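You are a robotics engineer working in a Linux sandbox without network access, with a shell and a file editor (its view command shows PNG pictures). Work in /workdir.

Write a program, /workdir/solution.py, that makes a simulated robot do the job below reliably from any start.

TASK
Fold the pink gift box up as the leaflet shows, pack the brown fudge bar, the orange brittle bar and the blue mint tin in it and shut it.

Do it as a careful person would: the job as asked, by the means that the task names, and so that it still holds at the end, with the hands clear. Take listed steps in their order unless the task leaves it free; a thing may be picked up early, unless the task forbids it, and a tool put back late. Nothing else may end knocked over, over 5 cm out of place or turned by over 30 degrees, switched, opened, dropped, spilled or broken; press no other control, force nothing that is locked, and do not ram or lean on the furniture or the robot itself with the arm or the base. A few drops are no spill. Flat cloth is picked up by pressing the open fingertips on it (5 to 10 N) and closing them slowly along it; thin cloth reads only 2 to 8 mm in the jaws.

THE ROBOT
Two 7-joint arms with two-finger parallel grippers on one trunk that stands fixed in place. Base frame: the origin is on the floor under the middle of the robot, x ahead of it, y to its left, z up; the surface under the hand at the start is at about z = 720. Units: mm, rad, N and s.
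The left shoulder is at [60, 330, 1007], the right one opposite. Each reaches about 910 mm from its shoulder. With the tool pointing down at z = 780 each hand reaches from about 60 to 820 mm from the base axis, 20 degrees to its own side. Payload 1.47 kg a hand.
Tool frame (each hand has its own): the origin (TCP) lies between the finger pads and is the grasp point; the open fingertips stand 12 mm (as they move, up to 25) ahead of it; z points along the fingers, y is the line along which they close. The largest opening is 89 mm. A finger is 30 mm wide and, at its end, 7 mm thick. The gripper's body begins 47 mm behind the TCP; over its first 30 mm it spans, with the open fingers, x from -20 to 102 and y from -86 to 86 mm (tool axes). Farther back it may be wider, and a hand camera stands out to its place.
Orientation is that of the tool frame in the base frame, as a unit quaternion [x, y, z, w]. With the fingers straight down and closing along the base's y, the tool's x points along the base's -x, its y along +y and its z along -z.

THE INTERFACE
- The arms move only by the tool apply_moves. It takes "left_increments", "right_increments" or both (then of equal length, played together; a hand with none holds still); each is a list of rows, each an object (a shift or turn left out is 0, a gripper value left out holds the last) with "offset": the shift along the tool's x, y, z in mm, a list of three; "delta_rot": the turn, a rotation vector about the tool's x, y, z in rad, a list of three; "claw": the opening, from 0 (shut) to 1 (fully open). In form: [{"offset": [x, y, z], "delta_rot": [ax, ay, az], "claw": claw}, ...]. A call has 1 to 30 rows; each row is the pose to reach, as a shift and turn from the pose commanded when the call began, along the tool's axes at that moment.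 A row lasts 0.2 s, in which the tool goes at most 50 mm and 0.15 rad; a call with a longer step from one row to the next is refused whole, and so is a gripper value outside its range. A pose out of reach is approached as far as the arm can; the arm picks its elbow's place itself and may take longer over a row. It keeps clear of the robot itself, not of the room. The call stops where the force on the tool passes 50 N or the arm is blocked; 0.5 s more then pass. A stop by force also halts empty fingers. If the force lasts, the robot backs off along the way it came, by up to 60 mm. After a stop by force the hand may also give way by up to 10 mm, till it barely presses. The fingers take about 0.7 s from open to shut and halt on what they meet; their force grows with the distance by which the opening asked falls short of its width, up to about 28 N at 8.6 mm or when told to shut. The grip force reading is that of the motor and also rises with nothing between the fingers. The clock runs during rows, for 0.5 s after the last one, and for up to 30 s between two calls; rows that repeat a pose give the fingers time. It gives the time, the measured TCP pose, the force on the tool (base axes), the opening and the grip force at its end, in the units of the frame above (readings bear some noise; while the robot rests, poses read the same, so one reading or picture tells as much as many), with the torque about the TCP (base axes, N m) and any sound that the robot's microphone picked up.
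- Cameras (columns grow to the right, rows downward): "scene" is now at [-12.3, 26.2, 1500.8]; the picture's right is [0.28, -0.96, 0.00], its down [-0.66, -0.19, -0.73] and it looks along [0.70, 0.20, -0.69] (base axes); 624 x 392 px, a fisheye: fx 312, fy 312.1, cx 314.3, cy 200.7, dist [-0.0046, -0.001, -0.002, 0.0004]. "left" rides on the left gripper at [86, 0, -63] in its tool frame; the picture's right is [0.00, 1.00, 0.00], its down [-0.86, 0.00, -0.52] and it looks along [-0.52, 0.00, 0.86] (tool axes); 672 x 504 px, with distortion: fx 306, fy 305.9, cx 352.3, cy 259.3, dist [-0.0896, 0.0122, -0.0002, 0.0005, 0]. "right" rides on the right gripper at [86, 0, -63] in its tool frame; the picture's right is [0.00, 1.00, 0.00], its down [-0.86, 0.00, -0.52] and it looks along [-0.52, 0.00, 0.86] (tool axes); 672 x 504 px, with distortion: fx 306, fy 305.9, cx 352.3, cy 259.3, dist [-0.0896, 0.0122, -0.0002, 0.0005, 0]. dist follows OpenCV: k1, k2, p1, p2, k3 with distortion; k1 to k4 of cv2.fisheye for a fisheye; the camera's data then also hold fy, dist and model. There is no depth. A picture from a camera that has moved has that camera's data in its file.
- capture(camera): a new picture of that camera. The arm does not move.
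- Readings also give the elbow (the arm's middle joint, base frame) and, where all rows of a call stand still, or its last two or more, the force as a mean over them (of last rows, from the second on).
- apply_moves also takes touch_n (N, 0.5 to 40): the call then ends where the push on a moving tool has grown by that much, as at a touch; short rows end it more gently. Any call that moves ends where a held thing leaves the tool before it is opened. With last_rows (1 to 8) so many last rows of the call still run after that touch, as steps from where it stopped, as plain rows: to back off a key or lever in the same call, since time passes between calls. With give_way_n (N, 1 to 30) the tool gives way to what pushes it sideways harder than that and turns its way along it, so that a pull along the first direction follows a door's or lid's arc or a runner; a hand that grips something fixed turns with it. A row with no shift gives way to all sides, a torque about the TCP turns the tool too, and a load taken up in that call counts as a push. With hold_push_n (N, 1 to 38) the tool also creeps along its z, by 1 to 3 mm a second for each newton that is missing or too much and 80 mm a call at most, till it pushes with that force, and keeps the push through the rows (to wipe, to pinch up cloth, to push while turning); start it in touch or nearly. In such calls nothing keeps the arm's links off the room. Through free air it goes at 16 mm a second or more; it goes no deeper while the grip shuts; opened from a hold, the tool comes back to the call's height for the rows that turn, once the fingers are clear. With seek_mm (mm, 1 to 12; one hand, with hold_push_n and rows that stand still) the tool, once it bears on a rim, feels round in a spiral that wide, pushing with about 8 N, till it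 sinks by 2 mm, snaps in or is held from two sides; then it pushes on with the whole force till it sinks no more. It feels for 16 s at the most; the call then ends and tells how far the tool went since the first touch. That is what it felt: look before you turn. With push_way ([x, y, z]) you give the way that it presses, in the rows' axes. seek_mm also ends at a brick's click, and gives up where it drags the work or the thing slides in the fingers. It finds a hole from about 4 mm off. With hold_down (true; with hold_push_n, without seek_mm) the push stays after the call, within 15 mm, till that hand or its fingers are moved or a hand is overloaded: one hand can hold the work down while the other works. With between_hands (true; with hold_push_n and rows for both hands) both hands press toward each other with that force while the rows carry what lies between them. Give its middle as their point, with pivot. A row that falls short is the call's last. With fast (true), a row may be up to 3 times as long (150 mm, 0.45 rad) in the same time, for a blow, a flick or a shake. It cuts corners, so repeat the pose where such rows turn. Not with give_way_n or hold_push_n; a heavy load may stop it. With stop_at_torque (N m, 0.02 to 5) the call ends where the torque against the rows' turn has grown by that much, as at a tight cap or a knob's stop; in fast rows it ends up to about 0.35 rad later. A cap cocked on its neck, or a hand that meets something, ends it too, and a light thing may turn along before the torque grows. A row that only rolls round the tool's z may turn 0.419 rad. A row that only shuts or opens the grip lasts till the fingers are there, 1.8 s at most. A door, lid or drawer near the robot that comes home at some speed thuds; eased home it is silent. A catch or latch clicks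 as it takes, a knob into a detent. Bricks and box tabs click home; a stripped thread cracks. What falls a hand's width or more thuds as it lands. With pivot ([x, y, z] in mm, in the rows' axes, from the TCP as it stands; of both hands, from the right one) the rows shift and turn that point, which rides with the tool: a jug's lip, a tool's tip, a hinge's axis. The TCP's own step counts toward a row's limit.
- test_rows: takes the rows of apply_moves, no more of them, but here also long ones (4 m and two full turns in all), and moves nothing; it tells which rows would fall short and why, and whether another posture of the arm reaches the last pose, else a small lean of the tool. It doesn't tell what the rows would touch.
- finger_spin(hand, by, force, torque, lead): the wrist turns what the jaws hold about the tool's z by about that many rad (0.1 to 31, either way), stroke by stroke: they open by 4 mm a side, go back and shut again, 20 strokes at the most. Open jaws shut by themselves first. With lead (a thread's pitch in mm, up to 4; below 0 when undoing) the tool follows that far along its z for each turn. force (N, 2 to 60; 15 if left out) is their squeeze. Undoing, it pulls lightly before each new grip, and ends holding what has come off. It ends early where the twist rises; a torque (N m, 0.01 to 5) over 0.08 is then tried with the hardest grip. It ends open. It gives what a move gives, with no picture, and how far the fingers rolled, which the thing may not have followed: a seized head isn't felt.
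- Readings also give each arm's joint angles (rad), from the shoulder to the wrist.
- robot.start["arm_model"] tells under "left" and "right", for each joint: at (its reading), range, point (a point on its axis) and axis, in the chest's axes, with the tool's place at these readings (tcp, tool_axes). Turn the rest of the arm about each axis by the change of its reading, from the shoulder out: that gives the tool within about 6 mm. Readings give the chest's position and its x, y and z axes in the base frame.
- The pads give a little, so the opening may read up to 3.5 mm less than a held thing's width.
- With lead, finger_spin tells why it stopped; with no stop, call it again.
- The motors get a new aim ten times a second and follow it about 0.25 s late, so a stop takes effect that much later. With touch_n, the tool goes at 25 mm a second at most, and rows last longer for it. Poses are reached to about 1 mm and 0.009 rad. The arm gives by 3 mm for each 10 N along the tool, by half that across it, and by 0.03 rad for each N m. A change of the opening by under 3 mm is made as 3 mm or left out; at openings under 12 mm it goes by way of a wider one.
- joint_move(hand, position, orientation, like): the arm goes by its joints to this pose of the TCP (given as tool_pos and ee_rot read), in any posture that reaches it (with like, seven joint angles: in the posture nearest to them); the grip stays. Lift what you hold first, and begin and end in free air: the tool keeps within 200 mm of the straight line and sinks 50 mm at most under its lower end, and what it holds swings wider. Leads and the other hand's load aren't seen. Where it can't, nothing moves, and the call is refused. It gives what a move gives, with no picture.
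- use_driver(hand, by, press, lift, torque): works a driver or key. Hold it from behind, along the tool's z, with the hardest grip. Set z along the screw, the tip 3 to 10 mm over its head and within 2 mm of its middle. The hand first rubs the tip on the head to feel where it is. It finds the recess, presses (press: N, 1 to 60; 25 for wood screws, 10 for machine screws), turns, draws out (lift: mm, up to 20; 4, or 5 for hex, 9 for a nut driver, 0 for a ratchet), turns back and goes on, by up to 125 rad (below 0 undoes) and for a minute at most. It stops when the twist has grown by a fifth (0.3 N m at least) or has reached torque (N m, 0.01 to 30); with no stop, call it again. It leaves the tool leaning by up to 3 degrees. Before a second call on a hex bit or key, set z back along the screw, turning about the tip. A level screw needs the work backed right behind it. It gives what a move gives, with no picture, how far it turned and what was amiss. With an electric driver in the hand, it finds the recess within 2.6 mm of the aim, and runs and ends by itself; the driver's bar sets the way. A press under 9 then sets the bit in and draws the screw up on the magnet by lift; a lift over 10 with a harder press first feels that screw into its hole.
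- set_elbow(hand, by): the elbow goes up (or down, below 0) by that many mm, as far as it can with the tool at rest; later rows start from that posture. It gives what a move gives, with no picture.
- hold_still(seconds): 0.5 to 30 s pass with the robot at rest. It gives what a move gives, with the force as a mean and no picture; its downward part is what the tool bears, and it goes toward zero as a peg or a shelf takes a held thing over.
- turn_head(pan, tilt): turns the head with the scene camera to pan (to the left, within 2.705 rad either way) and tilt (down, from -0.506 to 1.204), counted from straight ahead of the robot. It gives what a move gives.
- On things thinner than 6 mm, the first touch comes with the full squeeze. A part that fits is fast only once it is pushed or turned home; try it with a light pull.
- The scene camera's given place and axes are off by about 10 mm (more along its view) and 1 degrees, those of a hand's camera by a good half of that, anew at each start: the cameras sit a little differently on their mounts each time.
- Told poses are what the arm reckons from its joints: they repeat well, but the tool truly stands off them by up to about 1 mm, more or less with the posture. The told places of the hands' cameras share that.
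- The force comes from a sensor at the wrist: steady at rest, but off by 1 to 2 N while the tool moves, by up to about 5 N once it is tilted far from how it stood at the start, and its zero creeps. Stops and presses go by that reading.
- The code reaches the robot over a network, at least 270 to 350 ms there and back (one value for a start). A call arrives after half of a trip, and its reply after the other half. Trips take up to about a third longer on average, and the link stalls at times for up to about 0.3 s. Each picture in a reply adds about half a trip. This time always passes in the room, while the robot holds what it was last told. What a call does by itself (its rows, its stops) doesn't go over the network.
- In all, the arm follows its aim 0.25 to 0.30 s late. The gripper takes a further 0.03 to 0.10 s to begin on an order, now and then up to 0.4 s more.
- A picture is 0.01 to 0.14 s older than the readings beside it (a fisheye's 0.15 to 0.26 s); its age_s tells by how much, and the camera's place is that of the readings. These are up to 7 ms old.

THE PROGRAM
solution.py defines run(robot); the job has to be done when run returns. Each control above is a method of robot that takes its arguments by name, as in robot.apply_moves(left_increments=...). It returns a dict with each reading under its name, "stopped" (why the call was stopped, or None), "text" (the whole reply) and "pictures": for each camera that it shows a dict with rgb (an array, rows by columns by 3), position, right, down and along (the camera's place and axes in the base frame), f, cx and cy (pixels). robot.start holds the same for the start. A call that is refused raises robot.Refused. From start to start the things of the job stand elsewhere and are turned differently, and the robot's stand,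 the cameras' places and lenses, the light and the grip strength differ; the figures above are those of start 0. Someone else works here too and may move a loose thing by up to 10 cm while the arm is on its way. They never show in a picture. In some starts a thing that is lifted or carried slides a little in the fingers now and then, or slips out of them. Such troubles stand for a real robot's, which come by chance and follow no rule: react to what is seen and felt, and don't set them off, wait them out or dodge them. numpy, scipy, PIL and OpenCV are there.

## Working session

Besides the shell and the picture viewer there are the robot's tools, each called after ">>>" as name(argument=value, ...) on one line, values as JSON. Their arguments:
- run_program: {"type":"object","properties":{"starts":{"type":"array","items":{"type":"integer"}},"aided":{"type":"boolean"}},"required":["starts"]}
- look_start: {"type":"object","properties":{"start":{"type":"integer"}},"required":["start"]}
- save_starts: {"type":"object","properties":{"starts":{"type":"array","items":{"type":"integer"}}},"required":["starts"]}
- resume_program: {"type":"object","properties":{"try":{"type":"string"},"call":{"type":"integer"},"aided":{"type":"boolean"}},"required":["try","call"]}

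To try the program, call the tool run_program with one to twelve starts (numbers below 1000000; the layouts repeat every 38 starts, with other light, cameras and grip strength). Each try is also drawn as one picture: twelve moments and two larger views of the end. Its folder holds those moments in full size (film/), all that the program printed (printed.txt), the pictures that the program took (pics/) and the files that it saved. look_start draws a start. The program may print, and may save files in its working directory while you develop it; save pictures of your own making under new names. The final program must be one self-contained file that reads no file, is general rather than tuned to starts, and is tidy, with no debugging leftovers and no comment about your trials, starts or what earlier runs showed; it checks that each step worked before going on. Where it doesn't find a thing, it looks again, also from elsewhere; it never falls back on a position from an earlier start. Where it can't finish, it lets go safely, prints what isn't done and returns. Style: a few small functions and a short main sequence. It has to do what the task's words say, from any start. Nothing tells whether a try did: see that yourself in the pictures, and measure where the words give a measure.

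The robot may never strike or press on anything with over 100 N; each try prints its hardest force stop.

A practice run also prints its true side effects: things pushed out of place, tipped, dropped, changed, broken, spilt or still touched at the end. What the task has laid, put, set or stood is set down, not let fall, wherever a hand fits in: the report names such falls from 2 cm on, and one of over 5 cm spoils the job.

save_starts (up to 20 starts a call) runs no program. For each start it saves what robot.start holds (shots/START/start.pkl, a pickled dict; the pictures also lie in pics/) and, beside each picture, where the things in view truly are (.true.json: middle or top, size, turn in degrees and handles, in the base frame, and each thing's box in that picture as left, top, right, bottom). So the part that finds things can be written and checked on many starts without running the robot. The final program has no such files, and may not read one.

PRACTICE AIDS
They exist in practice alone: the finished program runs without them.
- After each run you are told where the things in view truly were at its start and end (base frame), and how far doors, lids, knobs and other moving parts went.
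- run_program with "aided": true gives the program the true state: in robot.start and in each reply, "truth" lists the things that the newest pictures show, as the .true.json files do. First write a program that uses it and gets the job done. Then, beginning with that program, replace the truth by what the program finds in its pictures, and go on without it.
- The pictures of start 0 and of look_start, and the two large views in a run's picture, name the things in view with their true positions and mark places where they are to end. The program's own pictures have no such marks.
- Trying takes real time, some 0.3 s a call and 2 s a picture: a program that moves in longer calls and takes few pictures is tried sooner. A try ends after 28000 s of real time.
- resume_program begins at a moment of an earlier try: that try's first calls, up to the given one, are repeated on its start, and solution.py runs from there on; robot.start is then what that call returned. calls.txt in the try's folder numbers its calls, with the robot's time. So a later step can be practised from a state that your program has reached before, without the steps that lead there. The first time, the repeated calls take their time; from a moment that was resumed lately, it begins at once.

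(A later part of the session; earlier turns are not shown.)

```bash
cd /workdir && ls && ls dev runs | head -100
```

```text
__pycache__
dev
pics
runs
shots
show.py
solution.py
start0
dev:
base.py
build.sh
cam.py
dbg.py
film.py
fp.py
layouts.pkl
mock.py
mockall.sh
mont.py
o.py
off.py
p1.py
p2.py
p3.py
p4.py
stats.py
t1.py
t_shut.py
tv1.py
tv2.py

runs:
003_start0
004_start2
005_start11
006_start11
007_start11
008_start11
009_start11
010_start11
011_start11
012_start28
013_start1
014_start1
015_start1
016_start1
017_start1
018_start1
019_start1
020_start1
021_start1
022_start1
023_start1
024_start1
025_start1
026_start1
027_start1
028_start1
029_start1
030_start1
031_start1
032_start1
032_start3
032_start4
032_start5
032_start6
032_start7
033_start1
034_start1
035_start1
036_start1
037_start1
038_start1
039_start1
041_start9
042_start0
042_start11
042_start2
042_start21
042_start25
042_start30
Run 039: SHUT WORKS (dev/t1.py ridge/roll/tuck) with flap rest <=62 (82 fails). End state 87/94/85. Creases have +-10deg friction band. backup's last points hit flap with hand (keep lower).
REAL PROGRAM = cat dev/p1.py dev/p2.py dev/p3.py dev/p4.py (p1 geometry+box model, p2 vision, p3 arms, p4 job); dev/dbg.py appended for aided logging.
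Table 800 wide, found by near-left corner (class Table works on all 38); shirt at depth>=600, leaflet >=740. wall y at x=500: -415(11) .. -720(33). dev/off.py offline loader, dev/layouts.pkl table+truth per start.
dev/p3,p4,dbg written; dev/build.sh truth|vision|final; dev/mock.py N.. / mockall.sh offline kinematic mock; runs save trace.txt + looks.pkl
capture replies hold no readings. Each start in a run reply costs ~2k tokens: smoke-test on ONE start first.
```

```bash
cd /workdir && cat dev/p1.py dev/p2.py
```

```text
"""Fold the gift box from its flat blank, pack the sweets in it and shut it.

Lengths are in mm and angles in degrees. Box axes: origin under the middle of the base,
y toward the lid, x toward the side nearest the robot, z up.
"""
from collections import namedtuple
from contextlib import contextmanager
from itertools import product

import cv2
import numpy as np
from scipy.ndimage import map_coordinates
from scipy.signal import fftconvolve
from scipy.spatial import KDTree
from scipy.spatial.transform import Rotation

TABLE_Z = 720.0
CARD = 3.0
UP = np.array([0.0, 0.0, 1.0])


class Failed(Exception):
    """A step did not work."""


# ---------------------------------------------------------------- geometry

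def sin(a):
    return np.sin(np.radians(a))


def cos(a):
    return np.cos(np.radians(a))


def unit(v):
    return v / np.linalg.norm(v, axis=-1, keepdims=True)


def heading(a):
    return np.array([cos(a), sin(a), 0.0])


def azimuth(v):
    return np.degrees(np.arctan2(v[1], v[0]))


def wrap(a, period=360):
    return (a + period / 2) % period - period / 2


def turn(axis, a):
    k = np.cross(np.eye(3), axis)
    return np.eye(3) + sin(a) * k + (1 - cos(a)) * k @ k


# ---------------------------------------------------------------- the box

def panel(parent, hinge, out, *rows):
    """A panel from rows of (distance from its hinge, from, to), the last two across the panel."""
    hinge = np.array([*hinge, CARD / 2])
    along = heading(out)
    across = np.abs(heading(out + 90))
    corners = np.array([hinge + d * along + w * across for d, *ends in rows for w in ends])
    corners = corners[np.argsort(azimuth((corners - corners.mean(0)).T))]
    normals = unit(np.cross(np.roll(corners, -1, 0) - corners, UP))
    return dict(parent=parent, hinge=hinge, out=out, length=rows[-1][0], corners=corners, normals=normals)


def blank_panels():
    """All panels of the flat blank, each after the one that it hangs on."""
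    panels = {
        "base": panel(None, (0, -56.6), 90, (0, -81.5, 81.5), (113.2, -81.5, 81.5)),
        "front": panel("base", (0, -56.6), 270, (0, -82, 82), (39, -82, 82)),
        "top": panel("front", (0, -95.6), 270, (0, -79.5, 79.5), (6.8, -79.5, 79.5)),
        "inner": panel("top", (0, -102.4), 270, (0, -79, 79), (37.2, -76.5, 76.5)),
        "back": panel("base", (0, 56.7), 90, (0, -82, 82), (39, -82, 82)),
        "lid": panel("back", (0, 95.7), 90, (0, -78.5, 78.5), (102.9, -78.5, 78.5)),
        "flap": panel("lid", (0, 198.6), 90, (0, -72, 72), (30.4, -61, 61)),
    }
    for side, s in (("near", 1), ("far", -1)):
        out = 90 - 90 * s
        ear = (0, 85 * s, 119 * s), (29, 85 * s, 119 * s)
        panels[side + " side"] = panel("base", (81.5 * s, 0), out, (0, -54, 54), (39.5, -54, 54))
        panels[side + " wing"] = panel(
            "lid", (77 * s, 0), out, (0, 102, 191.5), (10, 105, 188), (22, 117, 183.6), (31.7, 136.5, 180))
        panels[side + " tab"] = panel("inner", (0, -139.5), 270, (0, 30 * s, 61 * s), (2.5, 30 * s, 61 * s))
        panels[side + " front ear"] = panel(
            side + " side", (0, -53.2), 270, *ear, (50, 85 * s, 109.5 * s))
        panels[side + " back ear"] = panel(
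            side + " side", (0, 53.2), 90, *ear, (45.8, 85 * s, 109.5 * s))
    return panels


PANELS = blank_panels()


class Box:
    """Where the box lies and how far each panel is folded."""

    def __init__(self, x, y, yaw, angles=()):
        self.origin = np.array([x, y, TABLE_Z])
        self.yaw = yaw
        self.angles = {**dict.fromkeys(PANELS, 0.0), **dict(angles)}
        self.mirror = 1 if cos(yaw) < 0 else -1
        self.axes = turn(UP, yaw) * [self.mirror, 1, 1]

    def changed(self, shift=(0, 0, 0), angles=()):
        return Box(*np.add([*self.origin[:2], self.yaw], shift), {**self.angles, **dict(angles)})

    def to_base(self, points):
        return self.origin + np.asarray(points, float) @ self.axes.T

    def to_box(self, points):
        return (points - self.origin) @ self.axes

    def placements(self):
        """For each panel, the rotation and shift that take it from the flat blank to the base frame."""
        placed = {None: (self.axes, self.origin)}
        for name, p in PANELS.items():
            rot, shift = placed[p["parent"]]
            fold = turn(heading(p["out"] - 90), self.angles[name]) if self.angles[name] else np.eye(3)
            placed[name] = rot @ fold, shift + rot @ (p["hinge"] - fold @ p["hinge"])
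        del placed[None]
        return placed

    def outlines(self):
        return [PANELS[name]["corners"] @ rot.T + shift for name, (rot, shift) in self.placements().items()]

    def faces_seen(self, eye, rays):
        """For each ray the index of the panel whose pink face it meets first, else -1."""
        nearest = np.full(len(rays), np.inf)
        seen = np.full(len(rays), -1)
        for index, (name, (rot, shift)) in enumerate(self.placements().items()):
            p = PANELS[name]
            normals = np.vstack([UP, -UP, p["normals"]])
            room = np.r_[CARD, 0, (p["normals"] * p["corners"]).sum(1)] - normals @ rot.T @ (eye - shift)
            rate = rays @ rot @ normals.T + 1e-12
            enter = np.where(rate < 0, room / rate, -np.inf)
            leave = np.where(rate > 0, room / rate, np.inf).min(1)
            hit = enter.max(1) < np.minimum(leave, nearest)
            nearest[hit] = enter.max(1)[hit]
            seen[hit] = np.where(enter.argmax(1) < 2, index, -1)[hit]
        return seen


# ---------------------------------------------------------------- pictures

MOUNT_DOUBT = {"scene": [10, 10, 10, 1, 1, 1], "left": [5, 5, 5, 0.5, 0.5, 0.5], "right": [5, 5, 5, 0.5, 0.5, 0.5]}


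def grid(middle, half, cell, z):
    """A square of points on a level plane; rows run along x, columns along y."""
    steps = np.arange(-half, half + cell / 2, cell)
    x, y = np.meshgrid(middle[0] + steps, middle[1] + steps, indexing="ij")
    return np.dstack([x, y, np.full_like(x, z)])


CELL = 5.0
AREA = grid((600, -50), 750, CELL, TABLE_Z)[50:-50]


def blur(image, sigma):
    return cv2.GaussianBlur(np.float32(image), (0, 0), sigma)


def ramp(value, low, high):
    return np.clip((value - low) / (high - low), 0, 1)


def peak(image):
    return np.unravel_index(np.argmax(image), image.shape)


def colour_match(rgb, colour):
    """From 0 to 1, how well pixels (with the table as white) have that colour."""
    r, g, b = np.moveaxis(rgb, -1, 0)
    warm = (r - b) / (r + b + 0.05)
    if colour == "pink":
        return ramp(np.minimum(r - g, r - g + 3 * (b - g)) / (r + g + 0.1), 0.02, 0.11)
    if colour == "orange":
        return ramp(warm, 0.2, 0.45) * ramp((g - b) / (r + 0.05), 0.12, 0.25)
    if colour == "brown":
        return ramp(warm, 0.04, 0.16) * ramp(g - b, -0.02, 0.005) * ramp(r - b, 0.42, 0.3) * ramp(b, 0.75, 0.5)
    return ramp(-warm, 0.1, 0.35) * ramp((b - g) / (b + g + 0.05), 0.08, 0.16)


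class View:
    """One picture, its colours set against the table's, with its camera's place and lens."""

    def __init__(self, camera, picture, mount, white=None):
        self.camera, self.picture = camera, picture
        self.set_mount(mount)
        self.rgb = blur(picture["rgb"], 0.7)
        self.white = self.table_colour() if white is None else white
        self.rgb /= self.white
        self.pink = colour_match(self.rgb, "pink")

    def table_colour(self):
        table = self.colours_at(grid((560, -60), 280, 10.0, TABLE_Z)).reshape(-1, 3)
        return np.median(table[table[:, 1] >= 0.6 * np.percentile(table[:, 1], 98)], 0) + 1e-3

    def set_mount(self, mount):
        """Correct the told place of the camera by a shift and a turn in its own axes."""
        u, _, v = np.linalg.svd([self.picture[k] for k in ("right", "down", "along")])
        self.mount = mount
        self.eye = self.picture["position"] + mount[:3] @ u @ v
        self.axes = Rotation.from_rotvec(mount[3:], degrees=True).as_matrix() @ u @ v

    def project(self, points):
        p, d = self.picture, self.picture["dist"]
        x, y, z = np.moveaxis((points - self.eye) @ self.axes.T, -1, 0)
        r = np.hypot(x, y) + 1e-9
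        if p["model"] == "fisheye":
            t = np.arctan2(r, z)
            k = t / r * (1 + d[0] * t**2 + d[1] * t**4 + d[2] * t**6 + d[3] * t**8)
            x, y = x * k, y * k
        else:
            x, y, r = (v / np.maximum(z, r / 3) for v in (x, y, r))
            k = 1 + d[0] * r**2 + d[1] * r**4 + d[4] * r**6 + 2 * (d[2] * y + d[3] * x)
            x, y = x * k + d[3] * r**2, y * k + d[2] * r**2
        return np.stack([x * p["f"] + p["cx"], y * p["fy"] + p["cy"]], -1)

    def colours_at(self, points):
        return cv2.remap(self.rgb, np.float32(self.project(points)), None, cv2.INTER_LINEAR)

    def pink_at(self, pixels):
        return map_coordinates(self.pink, [pixels[..., 1], pixels[..., 0]], order=1, mode="nearest")


# ---------------------------------------------------------------- finding the box

def rim_samples():
    """Points along the rims of all panels: the panel's index, the point and the way out of the panel."""
    samples = []
    for index, p in enumerate(PANELS.values()):
        for a, b, normal in zip(p["corners"], np.roll(p["corners"], -1, 0), p["normals"]):
            count = int(np.linalg.norm(b - a) / 4)
            samples += [(index, a + (b - a) * i / count, normal) for i in range(1, count)]
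    return [np.array(column) for column in zip(*samples)]


RIMS = rim_samples()


def place_points(box, index, flat):
    rots, shifts = map(np.array, zip(*box.placements().values()))
    return np.einsum("nij,nj->ni", rots[index], flat) + shifts[index]


def pink_borders(view, box, names):
    """Where pink should end in the view: panel index, flat point, pixel, way out in the picture, mm a pixel."""
    chosen = np.array([name in names for name in PANELS])[RIMS[0]]
    index, flat, out = (column[chosen] for column in RIMS)
    rots, shifts = (np.array(column)[index] for column in zip(*box.placements().values()))
    points, out = np.einsum("nij,nj->ni", rots, flat) + shifts, np.einsum("nij,nj->ni", rots, out)
    face = np.sign(((view.eye - points) * rots[:, :, 2]).sum(1, keepdims=True)) * CARD / 2
    points, flat = points + face * rots[:, :, 2], flat + face * UP
    rays, along = points - view.eye, np.cross(out, rots[:, :, 2])
    size = np.linalg.norm(rays, axis=1) / view.picture["f"]
    aside = unit(np.cross(rays, along)) * size[:, None]
    aside *= np.sign((aside * out).sum(1, keepdims=True))
    pixels = view.project(points)
    way = unit(view.project(points + along) - pixels + 1e-9)[:, ::-1] * [1, -1]
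    way *= np.sign((way * (view.project(points + aside) - pixels)).sum(1, keepdims=True))
    inside, outside = np.split(box.faces_seen(view.eye, np.vstack([rays - 2.5 * aside, rays + 2 * aside])), 2)
    shown = (inside == index) & (outside < 0) & ((pixels > 5) & (pixels < np.array(view.pink.shape[::-1]) - 6)).all(1)
    return [column[shown] for column in (index, flat, pixels, way, size)]


def border_offsets(view, pixels, way, reach):
    """How many pixels away pink really ends, and whether it does so within reach."""
    steps = np.arange(-np.ceil(reach.max(initial=0)) - 2, np.ceil(reach.max(initial=0)) + 2.1, 0.5)
    profile = view.pink_at(pixels[:, None] + steps[:, None] * way[:, None])
    fall = profile[:, :-6] - profile[:, 6:]
    steps = steps[3:-3]
    best = np.argmax(fall * (1 - 0.5 * (steps / reach[:, None]) ** 2), 1)
    height = fall[np.arange(len(best)), best]
    weight = np.maximum(fall - 0.6 * height[:, None], 0) * (np.abs(steps - steps[best, None]) < 2.1) + 1e-9
    return weight @ steps / weight.sum(1), height > 0.35


def fit_step(views, box, names, hinges, reach, calibrate):
    """One robust least-squares step for the box's pose, some hinges and, if asked, the cameras' mounts."""
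    own = 3 + len(hinges)
    cameras = sorted({view.camera for view in views}) if calibrate else []
    mounts = np.ravel([next(v.mount for v in views if v.camera == c) for c in cameras])
    doubt = np.r_[np.full(own, 3.0), np.ravel([MOUNT_DOUBT[c] for c in cameras])]
    rows, misses = [np.diag(1 / doubt)], [np.r_[np.zeros(own), -mounts] / doubt]

    def moved(step):
        return box.changed(step[:3], {name: box.angles[name] + d for name, d in zip(hinges, step[3:])})

    nudged = [moved(0.01 * step) for step in np.eye(own)]
    for view in views:
        index, flat, pixels, way, size = pink_borders(view, box, names)
        within = np.maximum(reach / size, 2)
        offset, found = border_offsets(view, pixels, way, within)
        slope = np.zeros((len(index), len(doubt)))
        for k, other in enumerate(nudged):
            slope[:, k] = ((view.project(place_points(other, index, flat)) - pixels) * way).sum(1) / 0.01
        if calibrate:
            mount, points = view.mount, place_points(box, index, flat)
            for k, step in enumerate(np.eye(6), own + 6 * cameras.index(view.camera)):
                view.set_mount(mount + 0.01 * step)
                slope[:, k] = ((view.project(points) - pixels) * way).sum(1) / 0.01
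            view.set_mount(mount)
        weight = found / np.hypot(within, 3 * offset)
        rows.append(slope * weight[:, None])
        misses.append(offset * weight)
    step = np.linalg.lstsq(np.vstack(rows), np.concatenate(misses), rcond=None)[0]
    for view in views if calibrate else []:
        view.set_mount(view.mount + step[own:].reshape(-1, 6)[cameras.index(view.camera)])
    return moved(step)


def fit_box(views, box, names, hinges=(), reaches=(12, 8, 5, 3, 2), calibrate=False):
    for reach in reaches:
        box = fit_step(views, box, names, hinges, reach, calibrate)
    return box


def support(views, box, names):
    """How many of the expected borders of these panels the views show, and how many are expected."""
    shown = expected = 0
    for view in views:
        _, _, pixels, way, _ = pink_borders(view, box, names)
        shown += np.maximum(view.pink_at(pixels - 2.5 * way) - view.pink_at(pixels + 2 * way), 0).sum()
        expected += len(pixels)
    return shown, expected


def footprint(box, eye=None):
    """The box's outline on the table's grid, round its origin, from above or as seen from eye."""
    mask = np.zeros((121, 121), np.uint8)
    for corners in box.outlines():
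        if eye is not None:
            corners = eye + (corners - eye) * (TABLE_Z - eye[2]) / (corners[:, 2:] - eye[2])
        cv2.fillConvexPoly(mask, np.int32(np.round((corners - box.origin)[:, 1::-1] / CELL + 60)), 1)
    return mask


def search_box(view, box, yaws):
    """The rough pose, anywhere on the table, at which the box's outline best covers the pink."""
    pink = colour_match(view.colours_at(AREA), "pink")
    poses = []
    for yaw in yaws:
        mask = footprint(box.changed((0, 0, yaw - box.yaw)), view.eye)
        pattern = 2.0 * mask - cv2.dilate(mask, np.ones((9, 9)))
        score = cv2.filter2D(pink, -1, pattern, borderType=cv2.BORDER_CONSTANT) / mask.sum()
        poses.append((score.max(), *AREA[peak(score)][:2], yaw))
    return Box(*max(poses)[1:], box.angles)


def hanging_on(names):
    """These panels and all that they carry."""
    group = set(names)
    for name, p in PANELS.items():
        if p["parent"] in group:
            group.add(name)
    return group


def is_shown(views, box, names):
    shown, expected = support(views, box, names)
    return shown > 0.3 * expected


def read_hinge(views, box, name):
    def score(other):
        shown, expected = support(views, other, hanging_on([name]))
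        return shown - 0.35 * expected

    box = max((box.changed(angles={name: a}) for a in range(-60 if "ear" in name else 0, 131, 6)), key=score)
    return fit_box(views, box, PANELS, [name], (3, 2, 2))


# ---------------------------------------------------------------- finding the table and the sweets

TABLE_WIDTH = 800
TABLE_DEPTH = 700
SWEET_HEIGHT = 16
Sweet = namedtuple("Sweet", "name middle yaw")
SWEETS = {
    "fudge bar": dict(colour="brown", length=85, width=38, grip=36.3),
    "brittle bar": dict(colour="orange", length=85, width=38, grip=36.3),
    "mint tin": dict(colour="blue", length=52, width=52, grip=49),
}


def match_outline(image, outline, yaws, prior=1.0):
    """The score, cell and yaw at which an outline (complex numbers, in cells) lies best on the image's edges."""
    dx, dy = np.gradient(np.atleast_3d(image), axis=(0, 1))
    edges = ((dx + 1j * dy) ** 2).mean(2)
    edges = np.complex64(edges / (np.abs(edges) + 0.025**2))
    half = int(np.abs(outline).max()) + 2
    best = []
    for yaw in yaws:
        line = outline * np.exp(1j * np.radians(yaw)) + (half + 0.5) * (1 + 1j)
        way = 1j * np.diff(line)
        pattern = np.zeros((2 * half + 1,) * 2, np.complex64)
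        np.add.at(pattern, (np.int32(line.real[1:]), np.int32(line.imag[1:])), way.conj() / way / len(way))
        score = fftconvolve(edges, pattern[::-1, ::-1], "same").real * prior
        best.append((score.max(), peak(score), yaw))
    return max(best)


def polyline(*corners):
    return np.concatenate([np.linspace(a, b, int(abs(b - a)), endpoint=False) for a, b in zip(corners, corners[1:])])


class Table:
    """The table top, found by its near left corner, and the cloth that lies on it."""

    def __init__(self, view):
        rgb = view.colours_at(AREA)
        spread = rgb.max(2) - rgb.min(2)
        plain = (rgb.min(2) > 0.55) & (spread < 0.1) | (colour_match(rgb, "pink") > 0.5) & (rgb.min(2) > 0.5)
        plain = cv2.morphologyEx(np.uint8(plain), cv2.MORPH_OPEN, np.ones((5, 5)))
        corner = polyline(600 / CELL, 0, -600j / CELL) - (300 - 300j) / CELL
        _, _, yaw = match_outline(blur(plain, 2.5), corner, range(-60, 61, 4))
        self.score, cell, self.yaw = match_outline(blur(plain, 1.0) / 5, corner, np.arange(yaw - 4, yaw + 4.1))
        self.corner = AREA[cell] + turn(UP, self.yaw) @ [-300, 300, 0]
        teal = (rgb[..., 1] > 1.6 * rgb[..., 0] + 0.05) & (rgb[..., 2] < 1.25 * rgb[..., 1]) & (self.room(AREA) > 0)
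        self.cloth = KDTree(AREA[cv2.medianBlur(np.uint8(teal), 5) > 0])

    def to_table(self, points):
        return (points - self.corner) @ turn(UP, self.yaw)

    def to_wall(self, points):
        return TABLE_WIDTH + self.to_table(points)[..., 1]

    def room(self, points):
        """How far the points lie inside the table's edges."""
        local = self.to_table(points)
        return np.min([local[..., 0], TABLE_DEPTH - local[..., 0], -local[..., 1], self.to_wall(points)], 0)

    def free(self, points):
        """How far the points lie from the table's edges and from the cloth."""
        return np.minimum(self.room(points), self.cloth.query(points)[0] - 15)


def spot_sweet(views, name, table):
    """How well the best blob on the table has the sweet's colour and size, and where it lies."""
    spots = []
    for view in views:
        match = colour_match(view.colours_at(AREA + SWEET_HEIGHT / 2 * UP), SWEETS[name]["colour"])
        match *= table.room(AREA) > 10
        score = blur(match, 16 / CELL) - blur(match, 50 / CELL)
        spots.append(cv2.dilate(score, np.ones((3, 3))))
    score = np.mean(spots, 0) + np.max(spots, 0)
    return score.max() / 2, AREA[peak(score)]


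def fit_sweet(view, name, near):
    """The score, middle and yaw of the sweet's top face, close to a rough place."""
    length, width = SWEETS[name]["length"], SWEETS[name]["width"]
    points = grid(near, 80, 1.0, near[2] + SWEET_HEIGHT)
    if length == width:
        outline, yaws = width / 2 * np.exp(1j * np.linspace(0, 2 * np.pi, 160)), [0]
    else:
        c = (length + 1j * width - 2 - 2j) / 2
        outline, yaws = polyline(c, -c.conjugate(), -c, c.conjugate(), c), range(0, 180, 3)
    prior = ramp(np.linalg.norm((points - near)[..., :2], axis=2), 70, 12)
    score, cell, yaw = match_outline(blur(view.colours_at(points), 0.8), outline, yaws, prior)
    return score, Sweet(name, points[cell] - SWEET_HEIGHT * UP, yaw)
```

```bash
cd /workdir && cat dev/p3.py
```

```text
# ---------------------------------------------------------------- the arms

Pose = namedtuple("Pose", "position axes width", defaults=[None])
OPEN = 89.0
FINGER = 15.0
PARKING = 400, 270, 160
HAND_CORNERS = np.array([[-20, 80, -50], [-20, -80, -50], [20, 80, -50], [20, -80, -50], [105, 25, -60], [105, -25, -60]])


def tip_length(width):
    """How far the fingertips stand ahead of the TCP."""
    return np.sqrt(55**2 - (width / 2 - 8.9) ** 2) - 29.9


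def pointing(camera, lean=0, toward=0):
    """Tool axes with the fingers down, the camera on one side and the wrist leaning toward another."""
    return turn(heading(toward + 90), lean) @ turn(UP, camera) * [1, -1, -1]


def finger_pose(box, tip, axes, at=(0, 0), width=0):
    """The pose that puts the fingertips' point with tool x, y = at on tip; tip and axes are in box axes."""
    position = box.to_base(tip - axes @ [*at, tip_length(width)])
    return Pose(position, box.axes @ axes * [1, box.mirror, 1], width)


def shifted(pose, shift):
    return pose._replace(position=pose.position + shift)


def lifted(pose, height):
    """The pose with the fingertips at least that high over the table."""
    return shifted(pose, max(0, TABLE_Z + tip_length(0) + height - pose.position[2]) * UP)


def rotation_between(a, b):
    return Rotation.from_matrix(a.axes.T @ b.axes).as_rotvec()


def subdivide(poses, step):
    for a, b in zip(poses, poses[1:]):
        shift, spin = b.position - a.position, rotation_between(a, b)
        count = int(np.ceil(max(1, np.linalg.norm(shift) / step, np.linalg.norm(spin) / 0.13)))
        for t in np.arange(1, count + 1) / count:
            yield Pose(a.position + t * shift, a.axes @ Rotation.from_rotvec(t * spin).as_matrix(), b.width)


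def arm_shape(model, joints):
    """The tool's pose and each joint's point and axis, from the chest."""
    rot, shift, points, axes = np.eye(3), np.zeros(3), [], []
    bends = Rotation.from_rotvec(model["axis"] * (joints - model["at"])[:, None]).as_matrix()
    for point, axis, bend in zip(model["point"], model["axis"], bends):
        points.append(rot @ point + shift)
        axes.append(rot @ axis)
        rot, shift = rot @ bend, shift + rot @ (point - bend @ point)
    return Pose(rot @ model["tcp"] + shift, rot @ model["tool_axes"].T), np.array(points), np.array(axes)


def solve_arm(model, pose, swing):
    """Joint angles with the elbow up and the third joint at swing that reach a pose given from the chest, or None."""
    wrist = pose.position - 250 * pose.axes[:, 2] - model["point"][0]
    sense, bearing = model["axis"][0][2], azimuth(wrist)
    roll = wrap(bearing - azimuth(pose.axes[:, 0]))
    joints = np.array([np.radians(sense * bearing) - swing, 0.4, swing, 1.9, 0, 1.0, np.radians(sense * roll)])
    for _ in range(30 if np.linalg.norm(wrist) < 725 else 0):
        tool, points, axes = arm_shape(model, joints)
        miss = np.r_[(pose.position - tool.position) / 300, tool.axes @ rotation_between(tool, pose)]
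        if np.linalg.norm(miss) < 0.002:
            return wrap(joints, 2 * np.pi)
        slope = np.c_[np.cross(axes, tool.position - points) / 300, axes].T * [1, 1, 0, 1, 1, 1, 1]
        joints += np.clip(np.linalg.solve(slope.T @ slope + 0.001 * np.eye(7), slope.T @ miss), -0.25, 0.25)
    return None


class Arm:
    """One arm, with the pose that it was last told to take."""

    def __init__(self, job, side):
        self.job, self.side = job, side
        self.model = {key: np.array(value) for key, value in job.reading["arm_model"][side].items()}
        self.chest = np.array(job.reading["chest position"])
        self.shoulder = self.chest + self.model["point"][0]
        self.width = OPEN
        self.settle()

    def read(self, name):
        return np.array(self.job.reading[f"{self.side}_{name}"], float)

    def measured(self):
        return Pose(self.read("tool_pos"), Rotation.from_quat(self.read("ee_rot")).as_matrix())

    def force(self):
        return self.read("ft_force") - self.zero

    def settle(self):
        """In free air, take the readings as the aim and as no force."""
        self.aim, self.zero = self.measured(), self.read("ft_force")

    def posture(self, pose):
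        """How awkward the pose is to reach, clear of the wall and of the joints' ends, and the joint angles for it."""
        best = np.inf, None
        for swing in (0, 0.3, -0.3, 0.6, -0.6):
            joints = solve_arm(self.model, shifted(pose, -self.chest), swing) if abs(swing) < best[0] else None
            if joints is not None:
                slack = np.min((joints[:, None] - self.model["range"]) * [1, -1])
                links = self.job.table.to_wall(arm_shape(self.model, joints)[1][2:] + self.chest).min() - 65
                hand = self.job.table.to_wall(pose.position + HAND_CORNERS @ pose.axes.T).min()
                cost = abs(swing) + 10 * max(0, 0.25 - slack, 0.8 - joints[3]) + max(0, 40 - min(links, hand)) / 10
                best = min(best, (cost, joints.tolist()))
        return best

    def effort(self, poses):
        """How badly the poses suit this arm, while the other one is parked."""
        wrists = np.array([pose.position - 250 * pose.axes[:, 2] for pose in poses])[:, :2] * [1, np.sign(self.shoulder[1])]
        apart = np.linalg.norm(wrists - np.multiply(PARKING[:2], [1, -1]), axis=1).min()
        return max(self.posture(pose)[0] for pose in poses) + max(0, 250 - apart) / 20 - wrists[:, 1].mean() / 800

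    def row(self, pose):
        row = {"offset": ((pose.position - self.aim.position) @ self.aim.axes).tolist(),
               "delta_rot": rotation_between(self.aim, pose).tolist()}
        if pose.width is not None and pose.width != self.width:
            self.width, row["claw"] = pose.width, float(pose.width / OPEN)
        return row

    def move(self, poses, step=40, **options):
        """Go through the poses in rows of at most step mm; returns why it stopped early, or None."""
        path, width = list(subdivide([self.aim, *poses], step)), self.width
        for first in range(0, len(path), 30):
            part = path[first:first + 30]
            reply = self.job.call("apply_moves", **{f"{self.side}_increments": [self.row(p) for p in part]}, **options)
            stopped = reply["stopped"] or ("out of reach" if "short by" in reply["text"] else None)
            self.aim = self.measured() if stopped or "hold_push_n" in options else part[-1]._replace(width=None)
            if stopped:
                self.width = width if width == self.width else None
                return stopped
        return None

    def drive(self, poses, step=40, **options):
        """A move that has to run to its end."""
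        stopped = self.move(poses, step, **options)
        if stopped:
            raise Failed(stopped)

    def glide(self, poses, step=40):
        """A move that ends in free air."""
        self.drive(poses, step)
        self.settle()

    def grip(self, width):
        self.move([self.aim._replace(width=width)] * 3)

    def rise(self, height):
        goal = lifted(self.aim, height)
        if goal.position[2] > self.aim.position[2] + 3:
            if self.move([goal]):
                self.drive([goal])
            self.settle()

    def hover(self, pose, height=None):
        """Rise, by default clear of the box, and go by the joints to that height over the pose."""
        height = height or self.job.clear_height()
        self.rise(height)
        goal = lifted(pose, height)
        if np.allclose(goal.position, self.aim.position, atol=3) and np.allclose(goal.axes, self.aim.axes, atol=0.03):
            return
        joints = self.posture(goal)[1]
        if joints is None:
            raise Failed("out of reach")
        reply = self.job.call("joint_move", hand=self.side, position=goal.position.tolist(),
                              orientation=Rotation.from_matrix(goal.axes).as_quat().tolist(), like=joints)
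        self.settle()
        if reply["stopped"]:
            raise Failed(reply["stopped"])

    def park(self, place=PARKING):
        """Wait high up on the arm's own side, looking at the table."""
        (x, y, camera), side = place, np.sign(self.shoulder[1])
        self.hover(Pose(np.array([x, y * side, 1060]), pointing(camera * side)))

    def descend(self, pose):
        """Come down to the pose through free air, slowly below the box's rim."""
        self.glide([*subdivide([self.aim, lifted(pose, 55)], 40), pose], 10)

    def touch(self, pose, beyond=6):
        """Sink till the hand bears on what is expected under it at the pose."""
        for _ in range(3):
            self.move([shifted(pose, -beyond * UP)], 2, touch_n=2)
            if self.measured().position[2] < pose.position[2] + 2:
                return
        raise Failed("something is in the hand's way")

    def push(self, poses, force, way, step=40, **options):
        """Go through the poses while pushing that way (base axes) with that force."""
        self.drive(poses, step, hold_push_n=float(np.clip(force - self.zero @ way, 1, 38)),
                   push_way=(way @ self.aim.axes).tolist(), **options)

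    def press(self, pose, force, **options):
        self.descend(shifted(pose, 6 * UP))
        self.touch(pose)
        self.push([self.aim] * 3, force, -UP, **options)

    @contextmanager
    def holding(self, pose, force, bias=0):
        """Pin the work down at the pose, with no sideways force on it but bias."""
        self.press(pose, force, hold_down=True)
        shift = (self.force() * [1, 1, 0] + bias) / 1.25
        self.push([shifted(self.aim, shift)] * 4, force, -UP, hold_down=True)
        yield
        self.move([shifted(self.aim, 0.4 * force * UP - shift)], 8)


class Stroke:
    """Work of shut fingers in an upright plane of the box; a point is (out, up[, lean]) of their inner lower edge."""

    def __init__(self, arm, box, origin, out):
        self.arm, self.box, self.out = arm, box, out
        self.origin = np.array([*origin, 0.0])
        self.outward = box.axes @ heading(out)

    def pose(self, out, up, lean=0):
        tip = self.origin + out * heading(self.out) + up * UP
        return finger_pose(self.box, tip, pointing(self.out, lean, self.out), (-FINGER, 0))

    def place(self):
        tool = self.arm.measured()
        tip = self.box.to_box(tool.position + tool.axes @ [-FINGER, 0, tip_length(0)]) - self.origin
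        return np.array([tip @ heading(self.out), tip[2]])

    def drive(self, points, step):
        self.arm.drive([self.pose(*point) for point in points], step)

    def glide(self, points, step):
        self.arm.glide([self.pose(*point) for point in points], step)

    def push_in(self, points, force):
        self.arm.push([self.pose(*point) for point in points], force, -self.outward)

    def feel_table(self, out):
        self.arm.descend(self.pose(out, 6))
        self.arm.touch(self.pose(out, 0))
        self.origin[2] += self.place()[1] - 0.5

    def feel_edge(self, out, force):
        """Slide in along the table till the fingers bear on the card's edge, which is then taken to be at out."""
        self.feel_table(out + 9)
        away = unit((self.arm.aim.position - self.arm.shoulder) * [1, 1, 0])
        flex = 0.25 * force * max(0, away @ self.outward)
        self.push_in([(out + 9, -flex * min(1, i / 5)) for i in range(10)], force)
        found, up = self.place()
        if abs(found - out) > 12:
            raise Failed("the card's edge was not felt")
        self.origin += (found - out) * heading(self.out)
        self.arm.aim = self.pose(out, up - 0.55 * max(0, self.arm.force()[2]) - 0.5)

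    def pry(self, length, force, angle):
        """Raise a flat panel of that length by friction on its edge, so that it stays a little off the table."""
        self.feel_edge(length, force)
        begin = np.degrees(np.arcsin(max(0, self.place()[1]) / length))
        self.push_in([(length * cos(a), length * sin(a)) for a in np.linspace(begin, angle, 12)], force)
        self.glide([(length + 14, self.place()[1] - 6), (length + 14, 3)], 8)
```

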